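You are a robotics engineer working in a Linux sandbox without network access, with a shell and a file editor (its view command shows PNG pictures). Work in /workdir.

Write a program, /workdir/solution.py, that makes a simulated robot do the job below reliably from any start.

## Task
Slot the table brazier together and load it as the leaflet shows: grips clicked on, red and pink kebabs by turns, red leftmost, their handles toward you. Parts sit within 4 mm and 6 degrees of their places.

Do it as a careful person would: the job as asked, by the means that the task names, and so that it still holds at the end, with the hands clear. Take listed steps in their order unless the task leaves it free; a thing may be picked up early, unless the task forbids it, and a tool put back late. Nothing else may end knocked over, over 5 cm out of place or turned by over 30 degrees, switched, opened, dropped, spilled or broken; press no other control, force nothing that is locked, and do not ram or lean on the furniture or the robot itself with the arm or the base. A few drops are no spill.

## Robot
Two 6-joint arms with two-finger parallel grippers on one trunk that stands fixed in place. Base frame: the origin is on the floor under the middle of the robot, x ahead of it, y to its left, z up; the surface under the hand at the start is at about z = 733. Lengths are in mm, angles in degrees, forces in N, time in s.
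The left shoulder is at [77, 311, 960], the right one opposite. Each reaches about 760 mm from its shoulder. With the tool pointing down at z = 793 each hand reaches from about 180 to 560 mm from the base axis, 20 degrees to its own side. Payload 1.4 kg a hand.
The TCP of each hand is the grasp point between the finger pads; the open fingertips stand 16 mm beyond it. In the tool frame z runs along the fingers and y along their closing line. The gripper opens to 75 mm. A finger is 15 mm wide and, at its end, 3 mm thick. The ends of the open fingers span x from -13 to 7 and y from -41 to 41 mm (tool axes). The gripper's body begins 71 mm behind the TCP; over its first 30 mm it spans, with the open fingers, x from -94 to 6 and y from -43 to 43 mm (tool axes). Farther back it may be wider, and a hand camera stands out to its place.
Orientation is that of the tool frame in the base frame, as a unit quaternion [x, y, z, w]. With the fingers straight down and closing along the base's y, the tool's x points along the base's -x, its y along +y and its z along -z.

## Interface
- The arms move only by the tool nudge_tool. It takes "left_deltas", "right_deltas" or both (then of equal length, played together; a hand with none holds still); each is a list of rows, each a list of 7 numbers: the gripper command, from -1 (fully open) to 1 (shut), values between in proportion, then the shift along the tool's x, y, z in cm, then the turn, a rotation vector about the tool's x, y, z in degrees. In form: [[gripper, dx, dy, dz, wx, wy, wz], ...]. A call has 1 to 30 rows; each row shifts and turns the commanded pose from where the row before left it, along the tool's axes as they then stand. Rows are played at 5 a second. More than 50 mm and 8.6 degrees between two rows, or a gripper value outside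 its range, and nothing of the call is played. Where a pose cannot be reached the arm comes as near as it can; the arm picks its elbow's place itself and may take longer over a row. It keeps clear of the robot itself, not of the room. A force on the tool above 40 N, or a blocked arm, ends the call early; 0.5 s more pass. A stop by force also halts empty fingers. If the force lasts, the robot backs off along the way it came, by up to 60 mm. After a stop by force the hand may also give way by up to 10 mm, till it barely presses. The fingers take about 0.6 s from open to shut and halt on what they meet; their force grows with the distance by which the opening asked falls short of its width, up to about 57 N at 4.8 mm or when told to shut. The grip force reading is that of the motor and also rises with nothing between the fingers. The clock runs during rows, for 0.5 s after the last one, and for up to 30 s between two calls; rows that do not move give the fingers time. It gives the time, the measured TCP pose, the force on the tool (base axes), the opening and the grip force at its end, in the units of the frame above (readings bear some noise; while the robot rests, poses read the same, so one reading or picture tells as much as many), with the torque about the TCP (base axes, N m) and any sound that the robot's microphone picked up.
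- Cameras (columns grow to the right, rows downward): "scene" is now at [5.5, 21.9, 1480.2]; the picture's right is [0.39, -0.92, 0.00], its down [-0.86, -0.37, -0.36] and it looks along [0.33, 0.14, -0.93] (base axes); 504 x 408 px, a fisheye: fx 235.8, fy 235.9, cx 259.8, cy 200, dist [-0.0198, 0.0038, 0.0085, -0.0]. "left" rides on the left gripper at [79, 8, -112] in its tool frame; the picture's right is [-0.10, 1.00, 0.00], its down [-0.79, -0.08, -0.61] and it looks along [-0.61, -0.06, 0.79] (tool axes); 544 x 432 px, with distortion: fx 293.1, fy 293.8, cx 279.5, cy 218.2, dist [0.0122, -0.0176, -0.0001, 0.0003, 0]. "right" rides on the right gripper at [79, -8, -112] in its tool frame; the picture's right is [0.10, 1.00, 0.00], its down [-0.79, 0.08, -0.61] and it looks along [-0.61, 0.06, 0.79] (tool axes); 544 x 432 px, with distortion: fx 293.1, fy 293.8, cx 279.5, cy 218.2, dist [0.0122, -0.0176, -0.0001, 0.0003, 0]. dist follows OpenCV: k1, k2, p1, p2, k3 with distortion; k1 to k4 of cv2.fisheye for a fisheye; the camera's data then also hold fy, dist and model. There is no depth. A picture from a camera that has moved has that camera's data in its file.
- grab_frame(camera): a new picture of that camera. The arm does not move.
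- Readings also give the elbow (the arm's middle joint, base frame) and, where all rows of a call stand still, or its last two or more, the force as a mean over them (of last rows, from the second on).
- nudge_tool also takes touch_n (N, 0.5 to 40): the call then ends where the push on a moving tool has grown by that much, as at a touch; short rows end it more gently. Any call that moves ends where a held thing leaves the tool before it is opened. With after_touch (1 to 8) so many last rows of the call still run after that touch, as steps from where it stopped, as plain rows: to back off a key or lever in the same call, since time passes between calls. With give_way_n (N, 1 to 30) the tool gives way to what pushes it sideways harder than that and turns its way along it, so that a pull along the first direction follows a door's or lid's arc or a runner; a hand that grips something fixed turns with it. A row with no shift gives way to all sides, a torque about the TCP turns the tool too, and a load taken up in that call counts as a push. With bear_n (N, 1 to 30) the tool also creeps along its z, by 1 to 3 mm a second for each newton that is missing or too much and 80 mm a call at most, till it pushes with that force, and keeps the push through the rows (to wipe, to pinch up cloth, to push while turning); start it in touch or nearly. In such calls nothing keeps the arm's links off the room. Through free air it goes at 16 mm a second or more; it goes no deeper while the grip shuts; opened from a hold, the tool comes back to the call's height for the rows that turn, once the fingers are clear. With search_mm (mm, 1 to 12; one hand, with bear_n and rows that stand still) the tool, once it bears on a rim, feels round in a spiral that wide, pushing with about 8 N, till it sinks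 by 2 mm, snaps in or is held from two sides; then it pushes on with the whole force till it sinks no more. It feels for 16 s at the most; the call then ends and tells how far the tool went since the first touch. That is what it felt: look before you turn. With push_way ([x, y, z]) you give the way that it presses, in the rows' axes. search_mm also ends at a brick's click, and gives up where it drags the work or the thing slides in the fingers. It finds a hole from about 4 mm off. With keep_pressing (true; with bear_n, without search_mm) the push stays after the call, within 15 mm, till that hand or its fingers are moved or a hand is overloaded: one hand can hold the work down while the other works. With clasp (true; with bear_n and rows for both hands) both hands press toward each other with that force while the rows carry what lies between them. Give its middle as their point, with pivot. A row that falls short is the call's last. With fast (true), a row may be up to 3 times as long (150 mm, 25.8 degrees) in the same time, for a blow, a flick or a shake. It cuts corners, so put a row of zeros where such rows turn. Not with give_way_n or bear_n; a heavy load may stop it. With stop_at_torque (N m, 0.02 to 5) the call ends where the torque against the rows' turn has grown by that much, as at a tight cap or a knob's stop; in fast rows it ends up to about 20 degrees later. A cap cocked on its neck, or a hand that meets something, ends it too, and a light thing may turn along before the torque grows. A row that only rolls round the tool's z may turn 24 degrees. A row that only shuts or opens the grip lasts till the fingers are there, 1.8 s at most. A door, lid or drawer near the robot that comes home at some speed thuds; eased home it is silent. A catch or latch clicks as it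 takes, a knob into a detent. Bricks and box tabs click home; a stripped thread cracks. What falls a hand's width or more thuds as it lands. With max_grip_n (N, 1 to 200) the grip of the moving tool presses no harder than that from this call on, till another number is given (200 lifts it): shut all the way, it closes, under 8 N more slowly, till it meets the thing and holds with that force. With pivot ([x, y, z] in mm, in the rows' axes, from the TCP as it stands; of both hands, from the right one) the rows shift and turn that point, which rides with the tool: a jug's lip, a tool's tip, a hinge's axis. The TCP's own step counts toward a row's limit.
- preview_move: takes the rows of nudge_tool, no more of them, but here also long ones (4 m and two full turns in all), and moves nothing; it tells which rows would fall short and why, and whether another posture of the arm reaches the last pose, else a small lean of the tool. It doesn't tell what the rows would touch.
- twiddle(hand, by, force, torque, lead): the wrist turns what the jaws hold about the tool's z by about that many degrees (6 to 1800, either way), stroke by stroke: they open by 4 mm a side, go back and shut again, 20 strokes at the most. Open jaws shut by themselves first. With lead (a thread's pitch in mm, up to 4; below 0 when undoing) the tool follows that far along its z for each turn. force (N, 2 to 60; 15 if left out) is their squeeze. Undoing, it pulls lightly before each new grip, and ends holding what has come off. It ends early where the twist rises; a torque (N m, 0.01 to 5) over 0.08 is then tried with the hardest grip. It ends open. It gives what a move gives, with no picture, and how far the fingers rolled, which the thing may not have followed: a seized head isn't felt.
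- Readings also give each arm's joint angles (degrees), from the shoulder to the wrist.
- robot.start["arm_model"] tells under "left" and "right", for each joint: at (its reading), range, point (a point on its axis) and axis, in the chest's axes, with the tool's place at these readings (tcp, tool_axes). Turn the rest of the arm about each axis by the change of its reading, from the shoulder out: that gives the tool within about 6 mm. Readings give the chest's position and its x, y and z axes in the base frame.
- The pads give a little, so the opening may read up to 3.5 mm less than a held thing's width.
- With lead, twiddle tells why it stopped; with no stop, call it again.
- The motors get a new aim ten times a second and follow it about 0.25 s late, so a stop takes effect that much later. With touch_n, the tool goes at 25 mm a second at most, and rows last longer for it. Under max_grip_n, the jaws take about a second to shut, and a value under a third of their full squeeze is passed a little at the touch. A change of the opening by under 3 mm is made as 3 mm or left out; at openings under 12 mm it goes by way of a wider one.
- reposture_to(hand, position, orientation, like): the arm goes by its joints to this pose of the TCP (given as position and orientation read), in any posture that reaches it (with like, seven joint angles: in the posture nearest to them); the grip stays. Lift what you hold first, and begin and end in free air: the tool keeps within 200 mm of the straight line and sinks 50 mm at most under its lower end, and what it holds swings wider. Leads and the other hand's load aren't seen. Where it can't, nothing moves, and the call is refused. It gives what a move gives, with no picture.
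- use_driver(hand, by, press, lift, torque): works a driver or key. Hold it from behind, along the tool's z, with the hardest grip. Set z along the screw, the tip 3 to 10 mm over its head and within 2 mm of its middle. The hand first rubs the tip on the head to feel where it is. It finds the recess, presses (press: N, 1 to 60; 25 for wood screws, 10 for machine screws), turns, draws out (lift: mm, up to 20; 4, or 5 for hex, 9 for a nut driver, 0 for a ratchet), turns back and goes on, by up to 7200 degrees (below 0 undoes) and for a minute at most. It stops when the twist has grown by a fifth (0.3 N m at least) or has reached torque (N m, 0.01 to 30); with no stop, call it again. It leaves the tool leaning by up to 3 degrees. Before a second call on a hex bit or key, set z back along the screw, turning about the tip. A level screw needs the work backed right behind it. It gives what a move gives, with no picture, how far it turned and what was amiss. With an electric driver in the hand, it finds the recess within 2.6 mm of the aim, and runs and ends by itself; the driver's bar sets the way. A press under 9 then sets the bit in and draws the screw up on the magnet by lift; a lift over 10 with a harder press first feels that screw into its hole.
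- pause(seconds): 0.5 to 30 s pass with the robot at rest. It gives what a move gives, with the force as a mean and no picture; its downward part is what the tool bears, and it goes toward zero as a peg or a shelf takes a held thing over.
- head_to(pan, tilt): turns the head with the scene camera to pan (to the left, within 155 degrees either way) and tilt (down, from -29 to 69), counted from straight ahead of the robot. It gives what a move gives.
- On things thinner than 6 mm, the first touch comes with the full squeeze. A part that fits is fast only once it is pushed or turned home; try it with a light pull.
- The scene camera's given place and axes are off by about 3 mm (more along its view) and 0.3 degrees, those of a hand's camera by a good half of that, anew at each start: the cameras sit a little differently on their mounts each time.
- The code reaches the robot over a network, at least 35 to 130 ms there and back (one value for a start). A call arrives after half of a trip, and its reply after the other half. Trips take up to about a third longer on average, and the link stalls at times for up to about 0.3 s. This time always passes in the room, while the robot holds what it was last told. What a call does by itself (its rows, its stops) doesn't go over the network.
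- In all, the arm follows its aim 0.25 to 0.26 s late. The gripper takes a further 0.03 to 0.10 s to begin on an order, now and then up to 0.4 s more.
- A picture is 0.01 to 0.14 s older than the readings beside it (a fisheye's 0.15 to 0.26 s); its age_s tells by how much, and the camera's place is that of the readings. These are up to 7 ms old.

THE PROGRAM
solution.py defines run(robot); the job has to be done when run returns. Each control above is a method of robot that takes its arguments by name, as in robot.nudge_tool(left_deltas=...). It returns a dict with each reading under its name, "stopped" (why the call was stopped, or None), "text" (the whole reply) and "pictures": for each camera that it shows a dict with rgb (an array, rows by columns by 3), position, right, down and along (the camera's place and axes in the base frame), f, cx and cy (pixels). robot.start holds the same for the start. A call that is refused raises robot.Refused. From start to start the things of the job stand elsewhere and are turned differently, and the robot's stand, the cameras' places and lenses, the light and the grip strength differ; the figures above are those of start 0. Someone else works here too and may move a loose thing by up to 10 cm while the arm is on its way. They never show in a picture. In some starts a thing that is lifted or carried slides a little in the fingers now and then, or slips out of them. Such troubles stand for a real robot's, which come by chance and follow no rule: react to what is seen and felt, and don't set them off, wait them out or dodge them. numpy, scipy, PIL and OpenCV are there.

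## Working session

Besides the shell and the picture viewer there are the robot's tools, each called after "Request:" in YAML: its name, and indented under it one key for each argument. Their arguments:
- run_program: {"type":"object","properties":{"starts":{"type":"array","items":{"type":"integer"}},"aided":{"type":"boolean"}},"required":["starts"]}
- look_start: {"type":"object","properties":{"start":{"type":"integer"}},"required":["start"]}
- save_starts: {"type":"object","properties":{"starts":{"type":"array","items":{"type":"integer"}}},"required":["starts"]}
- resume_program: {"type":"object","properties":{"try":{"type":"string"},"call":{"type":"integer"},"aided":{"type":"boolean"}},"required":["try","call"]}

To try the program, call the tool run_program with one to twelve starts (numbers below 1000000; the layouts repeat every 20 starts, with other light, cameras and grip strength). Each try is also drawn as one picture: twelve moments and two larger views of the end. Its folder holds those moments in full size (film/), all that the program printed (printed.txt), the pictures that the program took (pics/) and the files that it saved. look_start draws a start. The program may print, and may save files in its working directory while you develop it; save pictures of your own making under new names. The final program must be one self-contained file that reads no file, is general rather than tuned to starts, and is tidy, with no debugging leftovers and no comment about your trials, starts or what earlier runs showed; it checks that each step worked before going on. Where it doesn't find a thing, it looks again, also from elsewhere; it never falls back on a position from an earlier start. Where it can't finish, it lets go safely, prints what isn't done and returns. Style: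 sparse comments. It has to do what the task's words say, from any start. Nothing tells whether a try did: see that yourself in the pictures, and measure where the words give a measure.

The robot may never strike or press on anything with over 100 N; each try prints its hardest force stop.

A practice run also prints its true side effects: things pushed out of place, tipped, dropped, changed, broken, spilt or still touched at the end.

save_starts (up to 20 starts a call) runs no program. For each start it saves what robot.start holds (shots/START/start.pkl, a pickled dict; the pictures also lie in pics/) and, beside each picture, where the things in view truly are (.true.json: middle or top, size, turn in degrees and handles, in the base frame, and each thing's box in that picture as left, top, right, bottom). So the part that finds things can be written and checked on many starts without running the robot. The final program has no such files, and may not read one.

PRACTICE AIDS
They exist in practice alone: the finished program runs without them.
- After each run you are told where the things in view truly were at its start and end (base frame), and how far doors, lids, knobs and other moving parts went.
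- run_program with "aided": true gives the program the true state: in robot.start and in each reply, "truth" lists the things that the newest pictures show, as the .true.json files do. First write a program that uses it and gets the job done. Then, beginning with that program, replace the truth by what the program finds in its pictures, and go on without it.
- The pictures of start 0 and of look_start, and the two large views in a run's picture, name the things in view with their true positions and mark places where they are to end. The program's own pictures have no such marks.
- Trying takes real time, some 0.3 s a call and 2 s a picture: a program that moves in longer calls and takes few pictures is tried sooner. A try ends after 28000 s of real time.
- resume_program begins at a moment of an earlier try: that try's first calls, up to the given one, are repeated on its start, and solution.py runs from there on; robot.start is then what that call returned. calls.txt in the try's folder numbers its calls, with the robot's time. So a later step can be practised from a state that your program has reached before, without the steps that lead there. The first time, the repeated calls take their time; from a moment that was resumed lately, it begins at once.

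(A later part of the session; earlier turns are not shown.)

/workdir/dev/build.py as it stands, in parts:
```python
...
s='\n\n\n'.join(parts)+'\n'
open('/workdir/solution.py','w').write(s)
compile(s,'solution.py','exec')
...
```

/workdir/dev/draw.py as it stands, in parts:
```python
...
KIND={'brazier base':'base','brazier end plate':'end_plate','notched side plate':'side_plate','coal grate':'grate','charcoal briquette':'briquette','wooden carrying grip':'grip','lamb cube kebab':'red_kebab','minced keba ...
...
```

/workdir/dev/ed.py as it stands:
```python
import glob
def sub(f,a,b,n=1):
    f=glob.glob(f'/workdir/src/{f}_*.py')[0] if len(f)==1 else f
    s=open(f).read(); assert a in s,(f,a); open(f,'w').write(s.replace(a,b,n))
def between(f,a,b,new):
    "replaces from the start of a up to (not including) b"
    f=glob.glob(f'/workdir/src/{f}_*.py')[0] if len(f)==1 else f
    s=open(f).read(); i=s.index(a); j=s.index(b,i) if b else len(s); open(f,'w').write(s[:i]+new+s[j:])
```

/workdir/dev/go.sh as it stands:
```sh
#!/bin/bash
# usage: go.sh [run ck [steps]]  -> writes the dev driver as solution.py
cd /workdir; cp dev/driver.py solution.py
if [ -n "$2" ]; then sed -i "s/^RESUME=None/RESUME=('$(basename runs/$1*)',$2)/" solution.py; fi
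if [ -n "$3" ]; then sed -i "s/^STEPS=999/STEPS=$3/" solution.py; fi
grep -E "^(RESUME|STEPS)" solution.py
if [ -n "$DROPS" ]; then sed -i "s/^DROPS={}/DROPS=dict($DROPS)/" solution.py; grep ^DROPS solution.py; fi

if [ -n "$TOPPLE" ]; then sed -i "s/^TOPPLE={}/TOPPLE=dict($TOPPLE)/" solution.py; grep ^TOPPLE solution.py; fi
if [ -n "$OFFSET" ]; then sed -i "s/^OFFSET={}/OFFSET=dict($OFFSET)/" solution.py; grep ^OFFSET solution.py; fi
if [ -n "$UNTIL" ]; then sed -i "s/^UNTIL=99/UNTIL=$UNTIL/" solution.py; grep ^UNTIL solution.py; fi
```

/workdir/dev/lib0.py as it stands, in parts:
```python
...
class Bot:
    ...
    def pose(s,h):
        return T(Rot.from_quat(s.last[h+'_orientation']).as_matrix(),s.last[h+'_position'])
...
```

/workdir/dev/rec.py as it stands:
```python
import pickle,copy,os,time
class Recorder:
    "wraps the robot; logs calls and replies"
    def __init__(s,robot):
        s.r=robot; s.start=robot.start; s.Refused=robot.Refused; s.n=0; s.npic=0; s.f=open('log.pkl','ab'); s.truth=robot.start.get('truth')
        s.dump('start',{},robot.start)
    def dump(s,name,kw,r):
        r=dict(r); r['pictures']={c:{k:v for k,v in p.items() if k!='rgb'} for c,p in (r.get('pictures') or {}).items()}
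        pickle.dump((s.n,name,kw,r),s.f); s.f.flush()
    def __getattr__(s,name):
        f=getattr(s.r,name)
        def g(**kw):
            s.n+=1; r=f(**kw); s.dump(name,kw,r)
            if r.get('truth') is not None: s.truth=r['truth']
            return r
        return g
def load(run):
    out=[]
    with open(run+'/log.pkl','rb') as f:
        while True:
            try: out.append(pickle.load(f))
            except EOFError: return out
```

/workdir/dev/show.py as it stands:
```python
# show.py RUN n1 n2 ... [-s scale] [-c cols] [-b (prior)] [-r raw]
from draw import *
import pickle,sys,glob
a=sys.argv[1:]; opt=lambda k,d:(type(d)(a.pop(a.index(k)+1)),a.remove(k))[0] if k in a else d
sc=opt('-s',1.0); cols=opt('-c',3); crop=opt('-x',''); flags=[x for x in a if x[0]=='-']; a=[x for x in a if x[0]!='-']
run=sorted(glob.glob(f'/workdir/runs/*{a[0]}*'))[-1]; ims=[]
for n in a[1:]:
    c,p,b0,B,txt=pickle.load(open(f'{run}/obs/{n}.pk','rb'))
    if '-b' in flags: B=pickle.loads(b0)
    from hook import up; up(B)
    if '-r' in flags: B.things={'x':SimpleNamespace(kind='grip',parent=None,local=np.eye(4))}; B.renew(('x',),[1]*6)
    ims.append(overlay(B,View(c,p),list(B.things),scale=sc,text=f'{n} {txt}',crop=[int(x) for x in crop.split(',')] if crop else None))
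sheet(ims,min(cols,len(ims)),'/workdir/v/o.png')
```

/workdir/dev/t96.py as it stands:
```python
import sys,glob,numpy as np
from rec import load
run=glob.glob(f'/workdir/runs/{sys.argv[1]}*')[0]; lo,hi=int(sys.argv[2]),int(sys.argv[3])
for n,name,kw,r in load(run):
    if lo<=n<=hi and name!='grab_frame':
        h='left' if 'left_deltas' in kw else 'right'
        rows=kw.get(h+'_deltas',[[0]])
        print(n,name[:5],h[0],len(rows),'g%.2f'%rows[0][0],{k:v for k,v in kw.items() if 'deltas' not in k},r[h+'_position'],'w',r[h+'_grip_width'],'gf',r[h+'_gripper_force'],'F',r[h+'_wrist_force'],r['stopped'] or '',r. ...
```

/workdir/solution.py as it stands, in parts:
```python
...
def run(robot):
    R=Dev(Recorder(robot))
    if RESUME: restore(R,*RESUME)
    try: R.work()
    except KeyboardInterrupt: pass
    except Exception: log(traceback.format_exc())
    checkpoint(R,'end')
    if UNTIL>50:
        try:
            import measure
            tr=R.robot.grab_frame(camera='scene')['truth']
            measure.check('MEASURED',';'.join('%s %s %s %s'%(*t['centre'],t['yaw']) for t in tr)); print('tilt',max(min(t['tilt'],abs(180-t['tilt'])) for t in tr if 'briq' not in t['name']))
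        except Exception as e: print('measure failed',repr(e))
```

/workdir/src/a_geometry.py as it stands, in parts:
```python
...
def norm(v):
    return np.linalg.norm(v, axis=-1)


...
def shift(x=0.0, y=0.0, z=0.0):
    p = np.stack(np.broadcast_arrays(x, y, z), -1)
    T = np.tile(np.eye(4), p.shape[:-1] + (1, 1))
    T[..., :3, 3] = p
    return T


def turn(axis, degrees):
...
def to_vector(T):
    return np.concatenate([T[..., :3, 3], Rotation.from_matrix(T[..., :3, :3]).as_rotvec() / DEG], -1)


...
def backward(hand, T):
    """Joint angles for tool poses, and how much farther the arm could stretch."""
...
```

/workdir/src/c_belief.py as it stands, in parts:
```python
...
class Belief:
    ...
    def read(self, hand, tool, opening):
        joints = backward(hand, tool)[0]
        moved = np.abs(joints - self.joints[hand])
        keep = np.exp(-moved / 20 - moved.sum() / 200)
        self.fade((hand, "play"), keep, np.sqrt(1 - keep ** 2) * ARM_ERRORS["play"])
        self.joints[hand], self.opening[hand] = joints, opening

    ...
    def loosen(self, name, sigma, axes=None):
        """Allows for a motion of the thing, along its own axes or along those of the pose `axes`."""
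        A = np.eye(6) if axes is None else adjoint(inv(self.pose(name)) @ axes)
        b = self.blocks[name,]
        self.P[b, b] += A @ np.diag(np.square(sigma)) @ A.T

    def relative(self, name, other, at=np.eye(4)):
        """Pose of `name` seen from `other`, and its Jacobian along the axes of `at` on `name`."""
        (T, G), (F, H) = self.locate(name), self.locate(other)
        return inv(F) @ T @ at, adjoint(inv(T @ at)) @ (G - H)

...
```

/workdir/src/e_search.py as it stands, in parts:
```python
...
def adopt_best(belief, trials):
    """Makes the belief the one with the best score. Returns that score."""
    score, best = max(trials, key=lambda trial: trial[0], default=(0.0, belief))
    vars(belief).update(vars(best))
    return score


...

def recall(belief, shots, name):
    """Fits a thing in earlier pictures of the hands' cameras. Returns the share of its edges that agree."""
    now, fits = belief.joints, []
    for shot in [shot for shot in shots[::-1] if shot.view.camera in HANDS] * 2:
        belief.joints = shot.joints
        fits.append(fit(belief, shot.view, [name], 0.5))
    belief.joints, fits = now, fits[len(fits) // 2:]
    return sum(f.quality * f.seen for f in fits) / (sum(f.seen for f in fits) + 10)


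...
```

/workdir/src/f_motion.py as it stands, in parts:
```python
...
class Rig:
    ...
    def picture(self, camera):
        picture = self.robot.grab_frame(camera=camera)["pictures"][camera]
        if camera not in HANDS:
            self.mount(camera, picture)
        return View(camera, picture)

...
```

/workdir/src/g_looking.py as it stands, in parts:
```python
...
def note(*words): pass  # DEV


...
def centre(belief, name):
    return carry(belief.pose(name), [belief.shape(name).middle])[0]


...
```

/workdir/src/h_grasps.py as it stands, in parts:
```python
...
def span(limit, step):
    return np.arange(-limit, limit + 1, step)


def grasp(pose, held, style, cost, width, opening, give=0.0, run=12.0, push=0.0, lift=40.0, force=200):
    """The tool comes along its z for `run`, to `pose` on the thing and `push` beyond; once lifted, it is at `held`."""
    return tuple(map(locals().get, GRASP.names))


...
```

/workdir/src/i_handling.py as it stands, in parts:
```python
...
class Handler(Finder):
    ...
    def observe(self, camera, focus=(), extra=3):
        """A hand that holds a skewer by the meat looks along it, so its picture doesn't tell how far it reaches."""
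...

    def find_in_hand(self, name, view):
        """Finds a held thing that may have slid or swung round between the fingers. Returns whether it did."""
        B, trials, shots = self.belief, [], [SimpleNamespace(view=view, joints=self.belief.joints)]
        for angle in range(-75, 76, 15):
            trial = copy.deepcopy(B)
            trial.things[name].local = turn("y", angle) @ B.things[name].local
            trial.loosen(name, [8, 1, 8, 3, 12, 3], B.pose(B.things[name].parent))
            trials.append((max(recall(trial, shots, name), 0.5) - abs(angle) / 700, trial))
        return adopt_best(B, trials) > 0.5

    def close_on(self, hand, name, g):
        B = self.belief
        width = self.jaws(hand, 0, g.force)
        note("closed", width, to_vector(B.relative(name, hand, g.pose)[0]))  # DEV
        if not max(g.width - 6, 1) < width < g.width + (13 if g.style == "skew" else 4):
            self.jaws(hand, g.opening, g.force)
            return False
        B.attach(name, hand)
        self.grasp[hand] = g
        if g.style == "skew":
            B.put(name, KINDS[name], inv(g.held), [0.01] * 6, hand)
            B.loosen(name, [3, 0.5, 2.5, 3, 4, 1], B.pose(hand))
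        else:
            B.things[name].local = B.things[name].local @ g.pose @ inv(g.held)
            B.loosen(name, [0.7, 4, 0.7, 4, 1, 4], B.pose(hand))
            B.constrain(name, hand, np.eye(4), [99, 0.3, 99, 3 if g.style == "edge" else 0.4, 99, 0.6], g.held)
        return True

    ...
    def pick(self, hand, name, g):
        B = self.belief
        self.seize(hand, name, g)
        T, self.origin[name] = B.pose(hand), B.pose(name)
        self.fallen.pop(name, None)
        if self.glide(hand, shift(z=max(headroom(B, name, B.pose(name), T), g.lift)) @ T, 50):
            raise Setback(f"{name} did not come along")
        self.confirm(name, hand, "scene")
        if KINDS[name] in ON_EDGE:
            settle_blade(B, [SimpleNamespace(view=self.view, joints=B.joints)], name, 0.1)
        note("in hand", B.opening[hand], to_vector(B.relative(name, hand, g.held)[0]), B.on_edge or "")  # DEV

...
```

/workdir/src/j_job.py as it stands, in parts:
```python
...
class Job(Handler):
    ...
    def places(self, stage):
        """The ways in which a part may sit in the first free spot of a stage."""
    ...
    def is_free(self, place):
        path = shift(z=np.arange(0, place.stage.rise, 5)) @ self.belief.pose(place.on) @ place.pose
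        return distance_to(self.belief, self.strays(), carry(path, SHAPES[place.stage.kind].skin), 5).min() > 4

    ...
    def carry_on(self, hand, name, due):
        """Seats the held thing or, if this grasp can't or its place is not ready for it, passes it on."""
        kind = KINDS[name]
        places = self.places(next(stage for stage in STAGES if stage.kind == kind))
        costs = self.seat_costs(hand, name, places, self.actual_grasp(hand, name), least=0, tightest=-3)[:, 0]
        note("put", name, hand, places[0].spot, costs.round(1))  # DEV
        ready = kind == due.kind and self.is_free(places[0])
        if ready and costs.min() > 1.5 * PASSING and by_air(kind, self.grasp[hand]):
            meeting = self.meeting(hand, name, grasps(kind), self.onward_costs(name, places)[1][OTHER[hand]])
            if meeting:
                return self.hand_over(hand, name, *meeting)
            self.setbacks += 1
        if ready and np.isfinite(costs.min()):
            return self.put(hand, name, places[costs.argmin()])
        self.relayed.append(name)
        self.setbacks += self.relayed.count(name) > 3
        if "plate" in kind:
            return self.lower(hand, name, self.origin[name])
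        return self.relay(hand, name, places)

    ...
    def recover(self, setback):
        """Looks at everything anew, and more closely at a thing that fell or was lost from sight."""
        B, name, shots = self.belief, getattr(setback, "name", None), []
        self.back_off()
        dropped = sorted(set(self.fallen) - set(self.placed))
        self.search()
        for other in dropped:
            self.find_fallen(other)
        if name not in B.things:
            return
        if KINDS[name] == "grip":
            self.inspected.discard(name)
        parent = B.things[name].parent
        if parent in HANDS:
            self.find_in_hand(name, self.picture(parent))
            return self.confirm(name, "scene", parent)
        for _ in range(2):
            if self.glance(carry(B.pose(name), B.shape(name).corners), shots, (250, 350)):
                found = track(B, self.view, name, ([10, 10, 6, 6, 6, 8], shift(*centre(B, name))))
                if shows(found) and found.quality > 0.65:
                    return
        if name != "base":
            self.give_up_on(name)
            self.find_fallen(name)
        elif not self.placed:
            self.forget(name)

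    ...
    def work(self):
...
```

```bash
cd /workdir; python3 dev/lg.py 079_start417 -p | cut -c1-200; cd dev; python3 t96.py 079 184 215; grep -n -A32 "^def backward" ../src/a_geometry.py
```

```text
CK 183 S1 clock 364 S2:24/1 t=263 M104
  put side_plate2 left ('side_plate', 1) [5. inf]
  doubt {'left'} 0.57 0.69 False 0.25 [-0. 0. -0.1 -0.3 -0.1 -0.1]
  doubt {'left'} 0.57 0.81 True 1.0 [0.1 0.7 -0.5 -0.4 -0.5 0. ]
  [186] L E2:32/69/1.0 S1:55/87/3.2 Q1:13/100/1.9 S2*:23/97/1.3 B*:8/64/0.8
  doubt {'left'} 0.36 0.57 False 0.25 [-0.1 0.5 -0.2 -0.7 -0.2 -0. ]
  doubt {'left'} 0.36 0.58 False 1.0 [-0. 0.8 -0.4 -1.2 -0.3 -0.5]
  [189] L G:24/40/2.8 E2:28/54/1.1 S1:47/20/0.4 S2*:22/99/0.8 B*:9/27/0.8
  doubt {'right', 'left'} 0.69 0.7 False 0.25 [-0. -0.1 0.1 0.1 -0. 0.1] [0.1 0.4 -0.4 -0.1 -0.3 0. ]
  doubt {'right', 'left'} 0.69 0.75 False 1.0 [-0. -0.3 0.2 0.1 -0.1 0.1] [0.3 1.3 -0.3 -1. -0.1 -0.1]
  [190] R G:70/64/0.5 E1:30/83/1.6 S1:50/87/4.0 S2*:52/44/1.4 B*:9/100/0.4
  swung [-33.5 -1.6 57.2 0.3 151.8 3.2]
  swung [-25.3 -4.8 92.4 1. 166.4 3.8]
  !! f_motion.Setback: out of reach carry_on:34 carry_on:319 put:38 put:298 glide:288
CK 195 S1 clock 409 S2:13/1 t=335 M178
  put side_plate2 left ('side_plate', 1) [inf inf]
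  doubt {'left'} 0.7 0.7 False 0.25 [-0. 0. 0. 0. -0. -0.]
  doubt {'left'} 0.7 0.7 False 1.0 [0. 0.1 -0. 0.2 -0. -0.2]
  [197] L p1:12/77/1.3 r2:11/61/1.0 S2*:20/100/1.3
  [200] R G:49/87/1.5 S2*:41/86/4.1
  [202] R G:25/89/0.8 S2*:44/80/1.8
  taking [-0.7 0.2 0.2]
  closed 2.9 [-0.4 -0.5 -0.4 0. 0.4 0.3]
  [211] R G:8/89/1.0 S2*:31/78/0.5
CK 211 S1 clock 441 S2:6/9 t=378 M178
  put side_plate2 right ('side_plate', 1) [inf inf]
  [213] R G:75/67/0.7 Q1:12/100/0.2 E1:15/77/1.0 S2*:32/74/0.3
  [216] L E2:22/81/0.4 p3:14/59/0.4 p1:14/73/0.6 S2*:51/74/1.9
  [218] L E2:25/78/2.0 p3:14/65/0.4 p1:14/77/0.4 S2*:45/84/2.4
  taking [-0. -0.5 -0.4]
  closed 2.9 [0.1 -0.3 -0.7 -0.1 0.1 0. ]
  [226] L E2:26/91/1.8 p3:13/62/0.4 p1:14/76/0.2 S2*:37/78/1.1
CK 226 S1 clock 468 S2:7/6 t=417 M178
CK 226 end t=417 M178
184 nudge l 30 g1.00 {} [557.1, 150.8, 1003.1] w 2.9 gf 59.6 F [-12.4, -0.7, -7.8]  
185 nudge l 8 g1.00 {} [561.4, 94.2, 919.3] w 2.9 gf 60.0 F [-14.4, 0.6, -4.9]  
187 nudge l 6 g1.00 {} [560.5, 91.8, 923.2] w 2.9 gf 60.1 F [2.4, 0.1, -3.6]  
188 nudge r 22 g0.36 {} [483.4, -1.1, 925.8] w 23.8 gf 0.1 F [-3.2, -1.7, 1.4]  
191 nudge l 2 g1.00 {} [560.7, 92.6, 923.7] w 2.9 gf 60.3 F [10.1, -1.3, -4.4]  
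192 nudge l 26 g1.00 {} [274.5, 510.4, 1002.2] w 2.9 gf 60.2 F [-2.0, -1.8, -5.8]  
193 nudge r 22 g0.36 {} [166.8, -395.1, 1002.0] w 23.8 gf 0.1 F [2.2, -0.8, 1.9]  
194 head_ r 1 g0.00 {'pan': 0, 'tilt': 58} [166.8, -395.1, 1001.9] w 23.8 gf 0.0 F [0.9, -0.7, 0.8]  
196 nudge l 25 g1.00 {} [334.1, 76.2, 988.3] w 2.5 gf 60.2 F [3.5, -0.4, -3.4]  
198 nudge r 1 g0.36 {'max_grip_n': 200} [166.6, -395.0, 1001.8] w 23.8 gf 0.0 F [0.4, -0.8, 1.3]  
199 nudge r 25 g0.36 {} [322.5, -79.2, 1045.5] w 23.8 gf 0.2 F [-2.2, -0.4, -2.3]  
201 nudge r 3 g0.36 {} [327.5, -66.9, 1035.3] w 23.8 gf 0.1 F [0.2, -1.0, 1.4]  
203 nudge r 2 g0.36 {} [327.9, -65.9, 1033.3] w 23.8 gf 0.2 F [0.3, 0.1, 1.6]  
204 nudge r 8 g0.36 {} [328.8, -27.0, 1019.0] w 23.8 gf 0.0 F [0.1, -0.9, 2.1]  
205 nudge r 1 g1.00 {'max_grip_n': np.float64(200.0)} [329.3, -27.2, 1018.1] w 2.9 gf 60.1 F [1.9, -1.4, 1.1]  
206 nudge r 2 g1.00 {} [330.4, -27.2, 1021.0] w 2.9 gf 60.1 F [1.9, -1.6, -2.7]  
207 nudge l 3 g1.00 {} [334.7, 76.8, 988.5] w 2.5 gf 60.0 F [1.5, -0.4, -1.8]  
208 nudge l 1 g0.41 {'max_grip_n': 200} [334.8, 76.7, 989.0] w 22.3 gf 0.1 F [1.2, -0.8, -2.1]  
209 nudge l 6 g0.41 {} [324.9, 112.9, 1006.7] w 22.3 gf 0.0 F [-0.6, -1.9, -2.5]  
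210 nudge l 25 g0.41 {} [139.9, 416.9, 1002.5] w 22.3 gf 0.1 F [0.7, -0.5, -2.9]  
212 nudge r 11 g1.00 {} [448.9, 23.3, 1006.2] w 2.9 gf 59.9 F [-6.6, -2.8, -6.3]  
214 nudge l 1 g0.41 {'max_grip_n': 200} [139.9, 417.1, 1002.7] w 22.3 gf 0.1 F [0.8, -1.4, -0.9]  
215 nudge l 24 g0.41 {} [437.0, 127.8, 981.1] w 22.3 gf 0.2 F [-0.8, -0.1, 0.9]  
137:def backward(hand, T):
138-    """Joint angles for tool poses, and how much farther the arm could stretch."""
139-    F = T @ inv(FLANGE)
140-    w = F[..., :3, 3] - shoulder(hand)
141-    pan = np.arctan2(w[..., 1], w[..., 0]) / DEG
142-    M = turn("z", -pan) @ F
143-    pitch = np.arctan2(-M[..., 2, 0], M[..., 0, 0])
144-    r = np.hypot(w[..., 0], w[..., 1]) - 20 - WRIST * np.cos(pitch)
145-    z = w[..., 2] + WRIST * np.sin(pitch)
146-    fore = np.hypot(*FOREARM)
147-    cosine = (r * r + z * z - UPPER_ARM ** 2 - fore ** 2) / (2 * UPPER_ARM * fore)
148-    bend = np.arccos(np.clip(cosine, -1, 1))
149-    lift = np.arctan2(r, z) - np.arctan2(fore * np.sin(bend), UPPER_ARM + fore * np.cos(bend))
150-    elbow = bend - np.arctan2(*FOREARM)
151-    joints = np.stack([pan * DEG, lift, elbow, pitch - lift - elbow, np.arcsin(np.clip(M[..., 1, 0], -1, 1)),
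152-                       np.arctan2(-M[..., 1, 2], M[..., 1, 1])], -1) / DEG
153-    return joints, UPPER_ARM + fore - np.hypot(r, z)
154-
155-
156-ARM_RADII = np.array([55, 55, 55, 50, 48, 45, 42, 40, 38, 36])
157-
158-
159-def arm_spheres(hand, tools):
160-    """Centres of the balls that cover an arm."""
161-    frames = chain(hand, backward(hand, tools)[0])
162-    o = [f[..., :3, 3] for f in frames]
163-    motor = o[4] + 75 * frames[4][..., :3, 2]
164-    return np.stack([(2 * o[1] + o[2]) / 3, (o[1] + 2 * o[2]) / 3, o[2], (3 * o[2] + o[3]) / 4, (o[2] + o[3]) / 2,
165-                     (o[2] + 3 * o[3]) / 4, o[3], (o[3] + o[4]) / 2, o[4], motor], -2)
```

```bash
cd /workdir/dev; cat > t100.py <<'EOF'
import sys,glob; sys.path[:0]=['/workdir/src']
from j_job import *
from rec import load
from draw import *
import pickle,hook,os
np.set_printoptions(precision=1,suppress=True,linewidth=170)
run=glob.glob(f'/workdir/runs/{sys.argv[1]}*')[0]; lo,hi=int(sys.argv[2]),int(sys.argv[3]); h=sys.argv[4]; name=sys.argv[5]
for n,nm,kw,r in load(run):
    if lo<=n<=hi:
        T=shift(*r[h+'_position']); T[:3,:3]=Rotation.from_quat(r[h+'_orientation']).as_matrix()
        j,s=backward(h,T); line=f"{n} {nm[:5]} {r[h+'_joint angles']} {j} {s:.1f}"
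        f=f'{run}/obs/{n}.pk'
        if os.path.exists(f):
            B=pickle.load(open(f,'rb'))[3]; c=centre(B,name)
            ts=[t for t in r['truth'] if KIND.get(t['name'])==KINDS[name]]
            t=min(ts,key=lambda t:norm(np.array(t['centre'])-c)); line+=f"\n      est {c} true {t['centre']} {t['yaw']} {t['tilt']} inhand {to_vector(B.relative(name,h)[0])}"
        print(line)
EOF
python3 t100.py 078_start417 181 196 left side_plate2;python3 t100.py 079 184 202 left side_plate2; python3 show.py 079 186 189 190 200 -s 1.3 -c 2
```

```text
181 nudge [-1.7, 43.6, 0.0, 97.3, 42.7, 118.7, -91.1] [ 1.7 43.6  7.3 42.7 28.8 91.1] 131.2
182 nudge [-1.8, 38.0, 0.0, 94.8, 51.0, 118.7, -91.0] [ 1.8 38.   4.7 51.  28.6 91. ] 123.6
184 nudge [1.7, 52.1, 0.0, 38.0, 75.4, 51.8, 66.2] [ -1.7  52.2 -52.2  75.6 -38.1 -66.1] 11.3
185 nudge [8.1, 60.2, 0.0, 41.5, 74.4, 53.4, 105.8] [  -8.1   60.1  -48.3   74.3  -36.5 -105.9] 15.3Traceback (most recent call last):
  File "/workdir/dev/t100.py", line 10, in <module>
    T=shift(*r[h+'_position']); T[:3,:3]=Rotation.from_quat(r[h+'_orientation']).as_matrix()
             ~^^^^^^^^^^^^^^^
KeyError: 'left_position'
Traceback (most recent call last):
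  File "/workdir/dev/t100.py", line 10, in <module>
    T=shift(*r[h+'_position']); T[:3,:3]=Rotation.from_quat(r[h+'_orientation']).as_matrix()
             ~^^^^^^^^^^^^^^^
KeyError: 'left_position'
```

View /workdir/v/o.png

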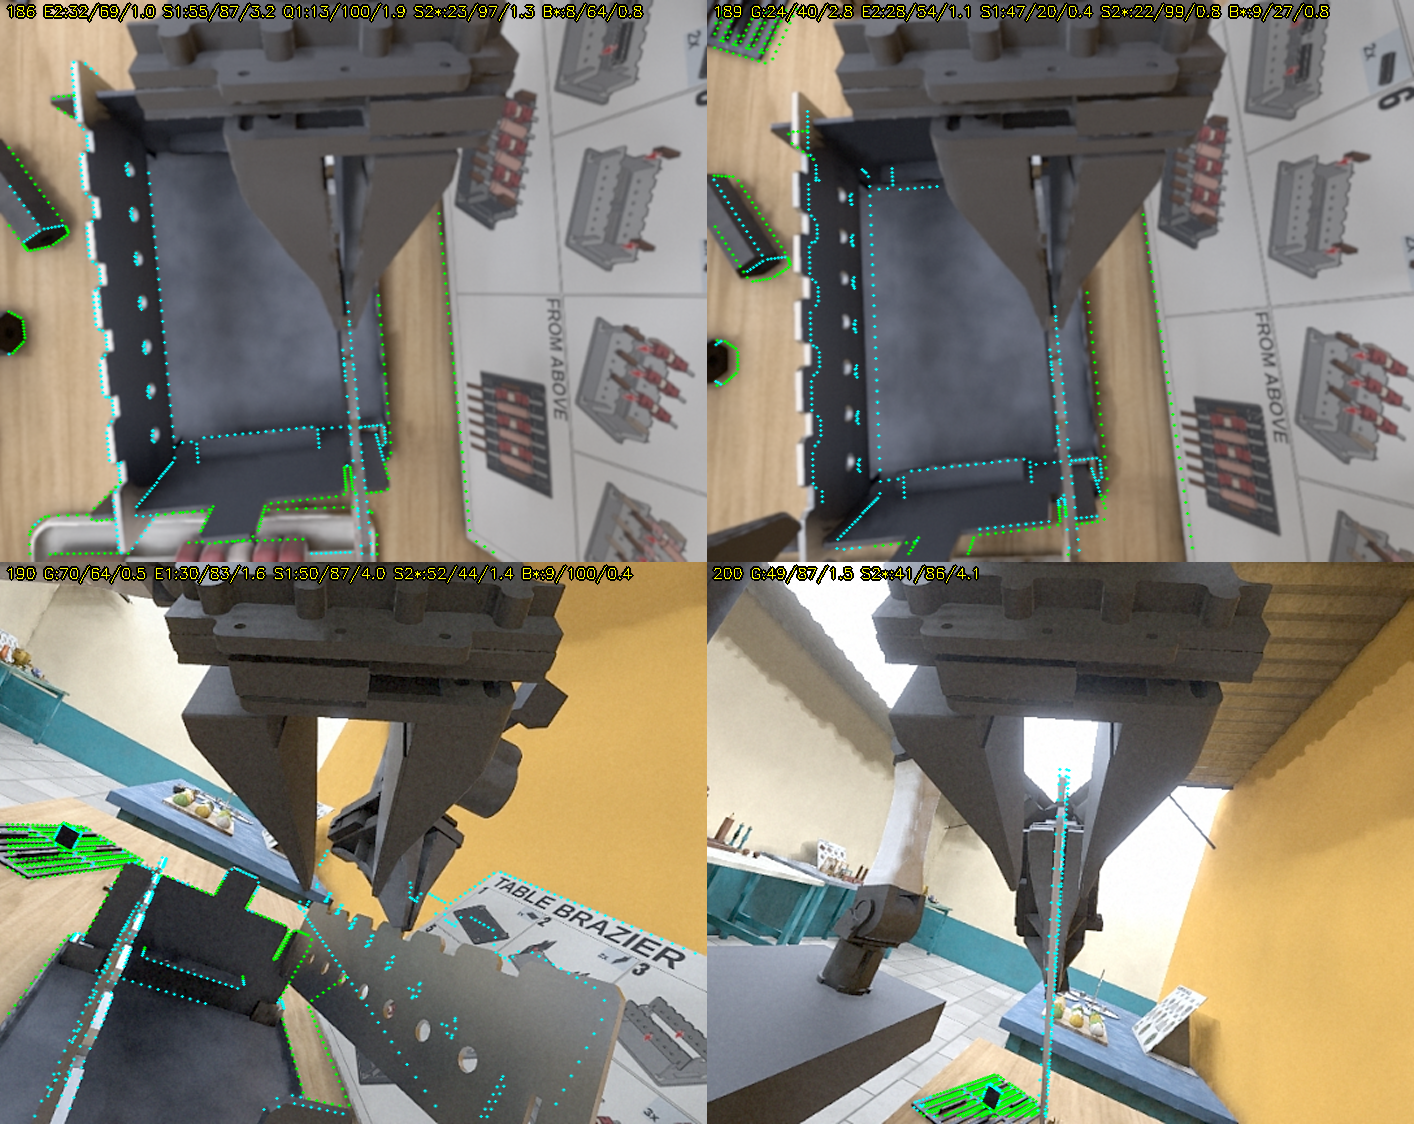

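```bash
cd /workdir; bash dev/go.sh 078_start417 183 7
```

```text
RESUME=('078_start417',183)
STEPS=7
```

Request:
resume_program:
  try: "078_start417"
  call: 183
  aided: true

```text
start 417: the program ran to its end; ended at 1084 s after 256 calls; force stops 0; side effects: none; picture: runs/080_start417/film.png
truly, at the start (base frame, mm): brazier base middle [491.0, 90.0, 747.0], turned -86.0 degrees; brazier end plate middle [586.0, 416.0, 768.0], turned 89.0 degrees; notched side plate middle [390.0, 430.0, 776.0], turned -90.0 degrees; brazier end plate middle [666.0, 442.0, 744.0], turned -91.0 degrees; notched side plate middle [445.0, 430.0, 776.0], turned -90.0 degrees; coal grate middle [283.0, 458.0, 749.0], turned 71.0 degrees; charcoal briquette middle [303.0, 169.0, 749.0], turned 125.0 degrees; charcoal briquette middle [253.0, 55.0, 749.0], turned 5.0 degrees; lamb cube kebab middle [447.0, -130.0, 751.0], turned -90.0 degrees; minced kebab middle [447.0, -224.0, 751.0], turned -90.0 degrees; lamb cube kebab middle [447.0, -177.0, 751.0], turned -90.0 degrees; minced kebab middle [448.0, -365.0, 751.0], turned -90.0 degrees; lamb cube kebab middle [448.0, -318.0, 751.0], turned -90.0 degrees; minced kebab middle [448.0, -271.0, 751.0], turned -90.0 degrees; wooden carrying grip middle [240.0, -21.0, 739.0], turned 140.0 degrees; wooden carrying grip middle [241.0, -164.0, 739.0], turned 149.0 degrees
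truly, at the end (base frame, mm): brazier base middle [491.0, 90.0, 747.0], turned -86.0 degrees; brazier end plate middle [481.0, 212.0, 803.0], turned 4.0 degrees; notched side plate middle [426.0, 85.0, 808.0], turned 95.0 degrees; brazier end plate middle [501.0, -32.0, 803.0], turned -176.0 degrees; notched side plate middle [660.0, 19.0, 734.0], turned 87.0 degrees; coal grate middle [283.0, 458.0, 749.0], turned 71.0 degrees; charcoal briquette middle [303.0, 169.0, 749.0], turned 125.0 degrees; charcoal briquette middle [253.0, 55.0, 749.0], turned 5.0 degrees; lamb cube kebab middle [447.0, -130.0, 751.0], turned -90.0 degrees; minced kebab middle [447.0, -224.0, 751.0], turned -90.0 degrees; lamb cube kebab middle [447.0, -177.0, 751.0], turned -90.0 degrees; minced kebab middle [448.0, -365.0, 751.0], turned -90.0 degrees; lamb cube kebab middle [448.0, -318.0, 751.0], turned -90.0 degrees; minced kebab middle [448.0, -271.0, 751.0], turned -90.0 degrees; wooden carrying grip middle [240.0, -21.0, 739.0], turned 140.0 degrees; wooden carrying grip middle [241.0, -164.0, 739.0], turned 149.0 degrees
setback: out of reach
setback: side_plate2 has slipped out of the fingers
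setback: no side_plate found
setback: no side_plate found
setback: no side_plate found
setback: no side_plate found
setback: no side_plate found
setback: no side_plate found
measure failed AssertionError()
```

```bash
cd /workdir; python3 dev/lg.py 080_start417 | cut -c1-200
```

```text
CK 183 S1 clock 364 S2:24/1 t=0 M104
  put side_plate2 left ('side_plate', 1) [5. inf]
  doubt {'left'} 0.59 0.67 False 0.25 [0. -0. -0.1 -0.3 -0.1 -0.1]
  doubt {'left'} 0.59 0.8 True 1.0 [0.1 0.6 -0.4 -0.4 -0.5 -0.1]
  doubt {'left'} 0.37 0.55 False 0.25 [-0. 0.4 -0.2 -0.7 -0.2 -0.1]
  doubt {'left'} 0.37 0.7 True 1.0 [-0. 1.1 -0.4 -1.4 -0.5 -0.3]
  doubt {'left', 'right'} 0.72 0.75 False 0.25 [0. 1.4 -0.6 -1.3 -0.7 -0.2] [0. -0.1 0.1 0.1 -0.1 0.1]
  doubt {'left', 'right'} 0.72 0.73 False 1.0 [-0.2 2. -0.5 -2.1 -0.5 -0.1] [-0. -0.3 0.2 0. -0.2 0.2]
  !! f_motion.Setback: out of reach carry_on:34 carry_on:319 put:38 put:298 glide:288
  !! f_motion.Setback: side_plate2 has slipped out of the fingers __enter__:141 keeping_high:236 park:279 travel:257 follow:221 play:52 play:42
  fallen side_plate2 [598.7 269.4 945.8] 3 [497. 244. 739. -0. 3. -180.] 0.39 [483. 241. 742. -6. -4. 5.] 0.38 [499. 243. 746. 10. -8. -174.] 0.35 [484. 242. 741. -6. 4. 5.
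  doubt {'left'} 0.7 0.73 False 0.25 [-0.2 0. 0. 0. 0. 0.1]
  doubt {'left'} 0.7 0.71 False 1.0 [-0. -0.3 -0. 0.1 -0.2 0.2]
  fallen side_plate2 [598.7 269.4 945.8] 5 [503. 303. 793. 125. 4. 4.] 0.18 [483. 294. 801. 135. 5. -0.] 0.20 [482. 304. 792. 123. 2. 2.] 0.17 [512. 300. 806. 132. 2. 6.] 0
CK 213 S1 clock 444 t=110 M338
  !! f_motion.Setback: no side_plate found fetch:353
  fallen side_plate2 [598.7 269.4 945.8] 3 [491. 242. 743. -1. -14. -176.] 0.41 [479. 252. 821. 6. -179. 14.] 0.32 [479. 239. 744. -15. 3. 4.] 0.31 [484. 242. 758. -20. 10.
  fallen side_plate2 [598.7 269.4 945.8] 5 [505. 270. 820. 159. 6. 0.] 0.31 [501. 243. 745. -0. -26. -173.] 0.32 [479. 272. 819. 155. 6. -0.] 0.32 [491. 242. 750. 6. -28. -
CK 250 S1 clock 546 t=211 M344
  !! f_motion.Setback: no side_plate found fetch:353
  fallen side_plate2 [598.7 269.4 945.8] 3 [522. 362. 799. -9. -29. -23.] 0.12 [549. 349. 816. -10. -29. -23.] 0.12 [519. 365. 779. -5. -17. -23.] 0.12 [487. 381. 862. 30. 
  fallen side_plate2 [598.7 269.4 945.8] 5 [530. 358. 740. -3. 3. -22.] 0.11 [483. 278. 832. 65. 126. 59.] 0.14 [531. 306. 809. 80. -38. -52.] 0.14 [467. 359. 753. 45. 76. 
CK 287 S1 clock 653 t=314 M344
  doubt {'left'} 0.72 0.71 False 0.25 [0.1 -0.1 -0. 0. 0. 0. ]
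  doubt {'left'} 0.72 0.78 False 1.0 [0.2 -0.1 -0. 0.1 0. 0.1]
  !! f_motion.Setback: no side_plate found fetch:353
  fallen side_plate2 [598.7 269.4 945.8] 3 [480. 267. 819. 159. 7. 3.] 0.37 [483. 269. 822. 159. 5. -6.] 0.37 [483. 242. 745. 8. -28. -172.] 0.28 [480. 239. 746. -21. 1. 4.
  fallen side_plate2 [598.7 269.4 945.8] 5 [487. 241. 745. 8. -28. -172.] 0.26 [483. 237. 738. -20. -1. 5.] 0.23 [475. 292. 808. 136. 5. 1.] 0.29 [456. 283. 810. 142. 6. 3.
CK 326 S1 clock 758 t=413 M344
  !! f_motion.Setback: no side_plate found fetch:353
  fallen side_plate2 [598.7 269.4 945.8] 3 [484. 239. 737. 0. -14. -175.] 0.43 [511. 309. 784. 114. -4. 7.] 0.14 [515. 242. 737. 5. -14. -174.] 0.38 [490. 241. 747. -8. -15
  doubt {'left'} 0.69 0.7 False 0.25 [0.1 -0. 0. 0. -0. 0. ]
  doubt {'left'} 0.69 0.67 False 1.0 [0.2 -0. -0. 0. -0.1 0.1]
  fallen side_plate2 [598.7 269.4 945.8] 5 [489. 244. 748. 7. -27. -172.] 0.25 [489. 240. 734. -1. -14. -175.] 0.38 [494. 244. 747. -5. -28. -174.] 0.24 [461. 240. 744. -3.
CK 363 S1 clock 857 t=509 M344
  doubt {'left'} 0.69 0.69 False 0.25 [0.1 0.1 0. -0. -0. -0. ]
  doubt {'left'} 0.69 0.69 False 1.0 [0.2 0.2 -0. -0. -0.1 0.1]
  !! f_motion.Setback: no side_plate found fetch:353
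  fallen side_plate2 [598.7 269.4 945.8] 3 [477. 242. 730. 1. -5. -175.] 0.35 [505. 242. 736. -1. -7. -175.] 0.37 [488. 272. 818. 157. 6. -1.] 0.33 [510. 316. 763. 100. 3. 
  fallen side_plate2 [598.7 269.4 945.8] 5 [497. 248. 735. 2. -9. -174.] 0.19 [477. 241. 743. -2. -18. -175.] 0.29 [506. 274. 820. 157. 7. 4.] 0.24 [494. 244. 749. 8. -17. 
CK 401 S1 clock 960 t=611 M344
  !! f_motion.Setback: no side_plate found fetch:353
  doubt {'left'} 0.71 0.74 False 0.25 [0. 0.2 0. -0.2 -0.1 -0. ]
  doubt {'left'} 0.71 0.78 False 1.0 [0.1 0.6 -0.2 -0.1 -0.3 -0.1]
  fallen side_plate2 [598.7 269.4 945.8] 3 [487. 240. 740. 3. -20. -174.] 0.33 [459. 272. 818. 153. 6. 4.] 0.31 [481. 275. 821. 153. 7. 4.] 0.28 [452. 240. 742. 7. -33. -17
  fallen side_plate2 [598.7 269.4 945.8] 5 [489. 250. 832. 64. 100. 103.] 0.13 [488. 251. 830. 61. 125. 77.] 0.14 [493. 246. 838. 66. 142. 67.] 0.16 [487. 246. 832. 62. 91.
CK 438 S1 clock 1064 t=719 M344
CK 438 end t=719 M344
```

```bash
cd /workdir/dev; python3 - <<'EOF'
from ed import *
between('i','''    def find_in_hand(self, name, view):''','''    def close_on(''','''    def find_in_hand(self, name, *views):
        """Finds a held thing that may have slid or swung round between the fingers. Returns whether it did."""
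        B, trials = self.belief, [(0.52, self.belief)]
        tool = B.pose(B.things[name].parent)
        for angle, drop in [*itertools.product(span(75, 15), [0]), *itertools.product(span(15, 15), [22])]:
            trial = copy.deepcopy(B)
            trial.things[name].local = shift(*-drop * tool[2, :3] * (1, 0, 1)) @ turn("y", angle) @ B.things[name].local
            trial.loosen(name, [8, 1, 8, 2, 12, 2], tool)
            fits = [fit(trial, view, [name], 0.5) for view in 2 * views][len(views):]
            trials.append((pooled(fits) - abs(angle) / 700, trial))
            note("swung", angle, drop, round(trials[-1][0], 2), to_vector(trial.relative(name, B.things[name].parent, self.grasp[B.things[name].parent].held)[0]))  # DEV
        return adopt_best(B, trials) > trials[0][0]

''')
sub('e','''    belief.joints, fits = now, fits[len(fits) // 2:]
    return sum(f.quality * f.seen for f in fits) / (sum(f.seen for f in fits) + 10)
''','''    belief.joints = now
    return pooled(fits[len(fits) // 2:])
''')
sub('e','''def recall(belief''','''def pooled(fits):
    return sum(f.quality * f.seen for f in fits) / (sum(f.seen for f in fits) + 10)


def recall(belief''')
sub('j','''self.find_in_hand(name, self.picture(parent))''','''self.find_in_hand(name, self.picture("scene"), self.picture(parent))''')
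sub('i','''        note("in hand",''','''        if "plate" in name:
            # The hand's own camera sees a plate only from its edge.
            own, found = self.view, self.observe("scene", [name])[name]
            if found.seen > 15 and found.quality < 0.6:
                self.find_in_hand(name, self.view, own)
        note("in hand",''')
sub('j','''        ready = kind == due.kind and self.is_free(places[0])
''','''        slid = self.belief.relative(name, hand, self.grasp[hand].held)[0][2, 3]
        ready = kind == due.kind and self.is_free(places[0]) and not ("plate" in kind and slid > 14)
''')
EOF
cd ..; cat > /tmp/p.py <<'EOF'
s=open('/workdir/solution.py').read()
s=s.replace("    try: R.work()","""    name,hand='side_plate2','left'
    R.observe(hand,[name]); own,found=R.view,R.observe('scene',[name])[name]
    R.find_in_hand(name,R.view,own)
    try: R.work()""")
open('/workdir/solution.py','w').write(s)
EOF
bash dev/go.sh 078_start417 183 3; python3 /tmp/p.py
```

```text
RESUME=('078_start417',183)
STEPS=3
```

Request:
resume_program:
  try: "078_start417"
  call: 183
  aided: true

```text
start 417: the program ran to its end; ended at 474 s after 49 calls; force stops 0; side effects: mangal side is still touched; picture: runs/081_start417/film.png
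truly, at the start (base frame, mm): brazier base middle [491.0, 90.0, 747.0], turned -86.0 degrees; brazier end plate middle [586.0, 416.0, 768.0], turned 89.0 degrees; notched side plate middle [390.0, 430.0, 776.0], turned -90.0 degrees; brazier end plate middle [666.0, 442.0, 744.0], turned -91.0 degrees; notched side plate middle [445.0, 430.0, 776.0], turned -90.0 degrees; coal grate middle [283.0, 458.0, 749.0], turned 71.0 degrees; charcoal briquette middle [303.0, 169.0, 749.0], turned 125.0 degrees; charcoal briquette middle [253.0, 55.0, 749.0], turned 5.0 degrees; lamb cube kebab middle [447.0, -130.0, 751.0], turned -90.0 degrees; minced kebab middle [447.0, -224.0, 751.0], turned -90.0 degrees; lamb cube kebab middle [447.0, -177.0, 751.0], turned -90.0 degrees; minced kebab middle [448.0, -365.0, 751.0], turned -90.0 degrees; lamb cube kebab middle [448.0, -318.0, 751.0], turned -90.0 degrees; minced kebab middle [448.0, -271.0, 751.0], turned -90.0 degrees; wooden carrying grip middle [240.0, -21.0, 739.0], turned 140.0 degrees; wooden carrying grip middle [241.0, -164.0, 739.0], turned 149.0 degrees
truly, at the end (base frame, mm): brazier base middle [491.0, 90.0, 747.0], turned -86.0 degrees; brazier end plate middle [481.0, 212.0, 804.0], turned 4.0 degrees; notched side plate middle [426.0, 85.0, 809.0], turned 94.0 degrees; brazier end plate middle [500.0, -33.0, 804.0], turned -176.0 degrees; notched side plate middle [448.0, 70.0, 938.0], turned -99.0 degrees; coal grate middle [283.0, 458.0, 749.0], turned 71.0 degrees; charcoal briquette middle [303.0, 169.0, 749.0], turned 125.0 degrees; charcoal briquette middle [253.0, 55.0, 749.0], turned 5.0 degrees; lamb cube kebab middle [447.0, -130.0, 751.0], turned -90.0 degrees; minced kebab middle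 [447.0, -224.0, 751.0], turned -90.0 degrees; lamb cube kebab middle [447.0, -177.0, 751.0], turned -90.0 degrees; minced kebab middle [448.0, -365.0, 751.0], turned -90.0 degrees; lamb cube kebab middle [448.0, -318.0, 751.0], turned -90.0 degrees; minced kebab middle [448.0, -271.0, 751.0], turned -90.0 degrees; wooden carrying grip middle [240.0, -21.0, 739.0], turned 140.0 degrees; wooden carrying grip middle [241.0, -164.0, 739.0], turned 149.0 degrees
setback: out of reach
measure failed AssertionError()
```

```bash
cd /workdir; python3 dev/lg.py 081_start417 -p | cut -c1-200; cd dev; python3 show.py 081 184 185 -s 1.6 -c 2
```

```text
  [184] L G:155/72/1.1 S2*:26/100/1.0
  [185] S G:30/89/0.4 T:12/93/0.1 p2:12/94/0.2 S2*:9/53/0.2
  swung -75 0 0.31 [-5.9 -0.1 -8.8 3.1 -89.2 1.3]
  swung -60 0 0.3 [0.5 0.1 -6.9 2.7 -82.9 1.5]
  swung -45 0 0.37 [-4.4 0.7 -0.6 1.3 -81.1 1.3]
  swung -30 0 0.47 [-18.5 3.1 4. 2.3 -39.2 0.6]
  swung -15 0 0.67 [-7.1 0.6 2.8 2.2 -18.2 0.7]
  swung 0 0 0.7 [-4.3 0.6 2.1 2.2 -12.5 1.1]
  swung 15 0 0.66 [-13. 0.2 9.4 2.1 2.4 1.3]
  swung 30 0 0.64 [-16.3 0.2 12.1 2.1 0.5 1. ]
  swung 45 0 0.6 [-9.1 -0. 20.7 2.2 8. 1.2]
  swung 60 0 0.54 [-3.5 0.1 25.4 2.3 19. 1.3]
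  swung 75 0 0.47 [2. 0.2 22.6 1.8 34.5 1.9]
  swung -15 22 0.64 [-11. -0.1 14.6 2.1 -14.7 0.8]
  swung 0 22 0.66 [-17.2 -0.3 16.4 1.9 -1.7 1.2]
  swung 15 22 0.64 [-17.3 -0.3 16.6 1.9 -1.2 1.2]
CK 185 S1 clock 364 S2:25/1 t=9 M176
  put side_plate2 left ('side_plate', 1) [5.9 inf]
  doubt {'left'} 0.72 0.78 False 0.25 [0. 0.2 -0.1 -0.4 -0.1 -0.1]
  doubt {'left'} 0.72 0.8 False 1.0 [0.2 0.6 -0.3 -0.4 -0.6 -0.1]
  [188] L E2:30/61/3.4 S1:53/78/4.5 Q1:14/91/2.1 S2*:28/93/1.9 B*:9/39/0.3
  [189] S G:14/90/0.1 T:12/93/0.1 p2:12/92/0.1 B*:12/90/0.3
  doubt {'left'} 0.32 0.42 False 0.25 [0. 0. 0. -0. -0. 0.]
  doubt {'left'} 0.32 0.58 False 1.0 [-0. -0. -0.4 -1.2 0.2 0.2]
  [194] L S1:61/30/1.1 E2:22/32/0.6 E1:14/19/0.3 S2*:28/93/0.6 B*:7/47/1.0
  [195] R G:72/63/1.2 E1:30/91/0.5 S1:51/86/2.4 S2*:47/56/1.5 B*:8/100/0.9
  !! f_motion.Setback: out of reach carry_on:34 carry_on:320 put:38 put:306 glide:288
CK 200 S1 clock 412 S2:21/2 t=72 M176
  put side_plate2 left ('side_plate', 1) [inf inf]
  [202] L E2:35/87/1.5 S1:34/84/2.0 p3:11/56/0.5 S2*:28/79/1.4
  [205] R G:75/69/1.5 E1:16/96/0.6 S2*:32/82/2.4
  doubt {'left', 'right'} 0.71 0.73 False 0.25 [0.2 0. 0. 0.1 0. -0.1] [-0.1 -0. -0. 0. 0. -0. ]
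  doubt {'left', 'right'} 0.71 0.76 False 1.0 [0.2 -0.5 0.6 -0.2 0.5 0. ] [-0.3 0.1 -0.2 0.3 0.2 -0. ]
  [207] R G:76/69/0.5 E1:17/96/1.2 S2*:35/64/1.0
  taking [3.9 -5.9 -2.9]
  closed 2.9 [-2.2 -0.4 11.7 -0.6 -3.5 -1.5]
  [215] R G:77/64/1.1 E1:20/99/1.4 Q1:9/99/0.5 S2*:33/78/2.6
CK 215 S1 clock 444 S2:26/31 t=116 M176
  put side_plate2 right ('side_plate', 1) [inf inf]
  [217] R G:76/70/1.1 E1:16/89/1.3 Q1:10/98/0.4 S2*:31/83/1.2
  doubt {'left', 'right'} 0.7 0.6 False 0.25 [0.1 0. 0. 0. 0. -0. ] [-0. -0. -0. -0. 0. 0.]
  doubt {'left', 'right'} 0.7 0.81 True 1.0 [0.4 -0.2 0. 0.4 -0.1 0.2] [-0.9 0.3 0.4 0.7 0.2 0.6]
  [220] L E2:22/82/0.2 p3:12/62/0.2 p1:13/73/0.2 S2*:31/91/2.3
  [222] L E2:24/95/0.6 p3:12/63/0.2 p1:13/84/0.1 S2*:50/66/3.7
  taking [-0.4 0.1 0.4]
  closed 2.5 [-0.6 0.6 0.5 0. -0.2 0.2]
  [231] L E2:33/83/0.8 p3:15/66/0.7 r3:13/78/0.8 S2*:37/90/4.4
CK 231 S1 clock 473 S2:27/6 t=150 M176
CK 231 end t=150 M176
```

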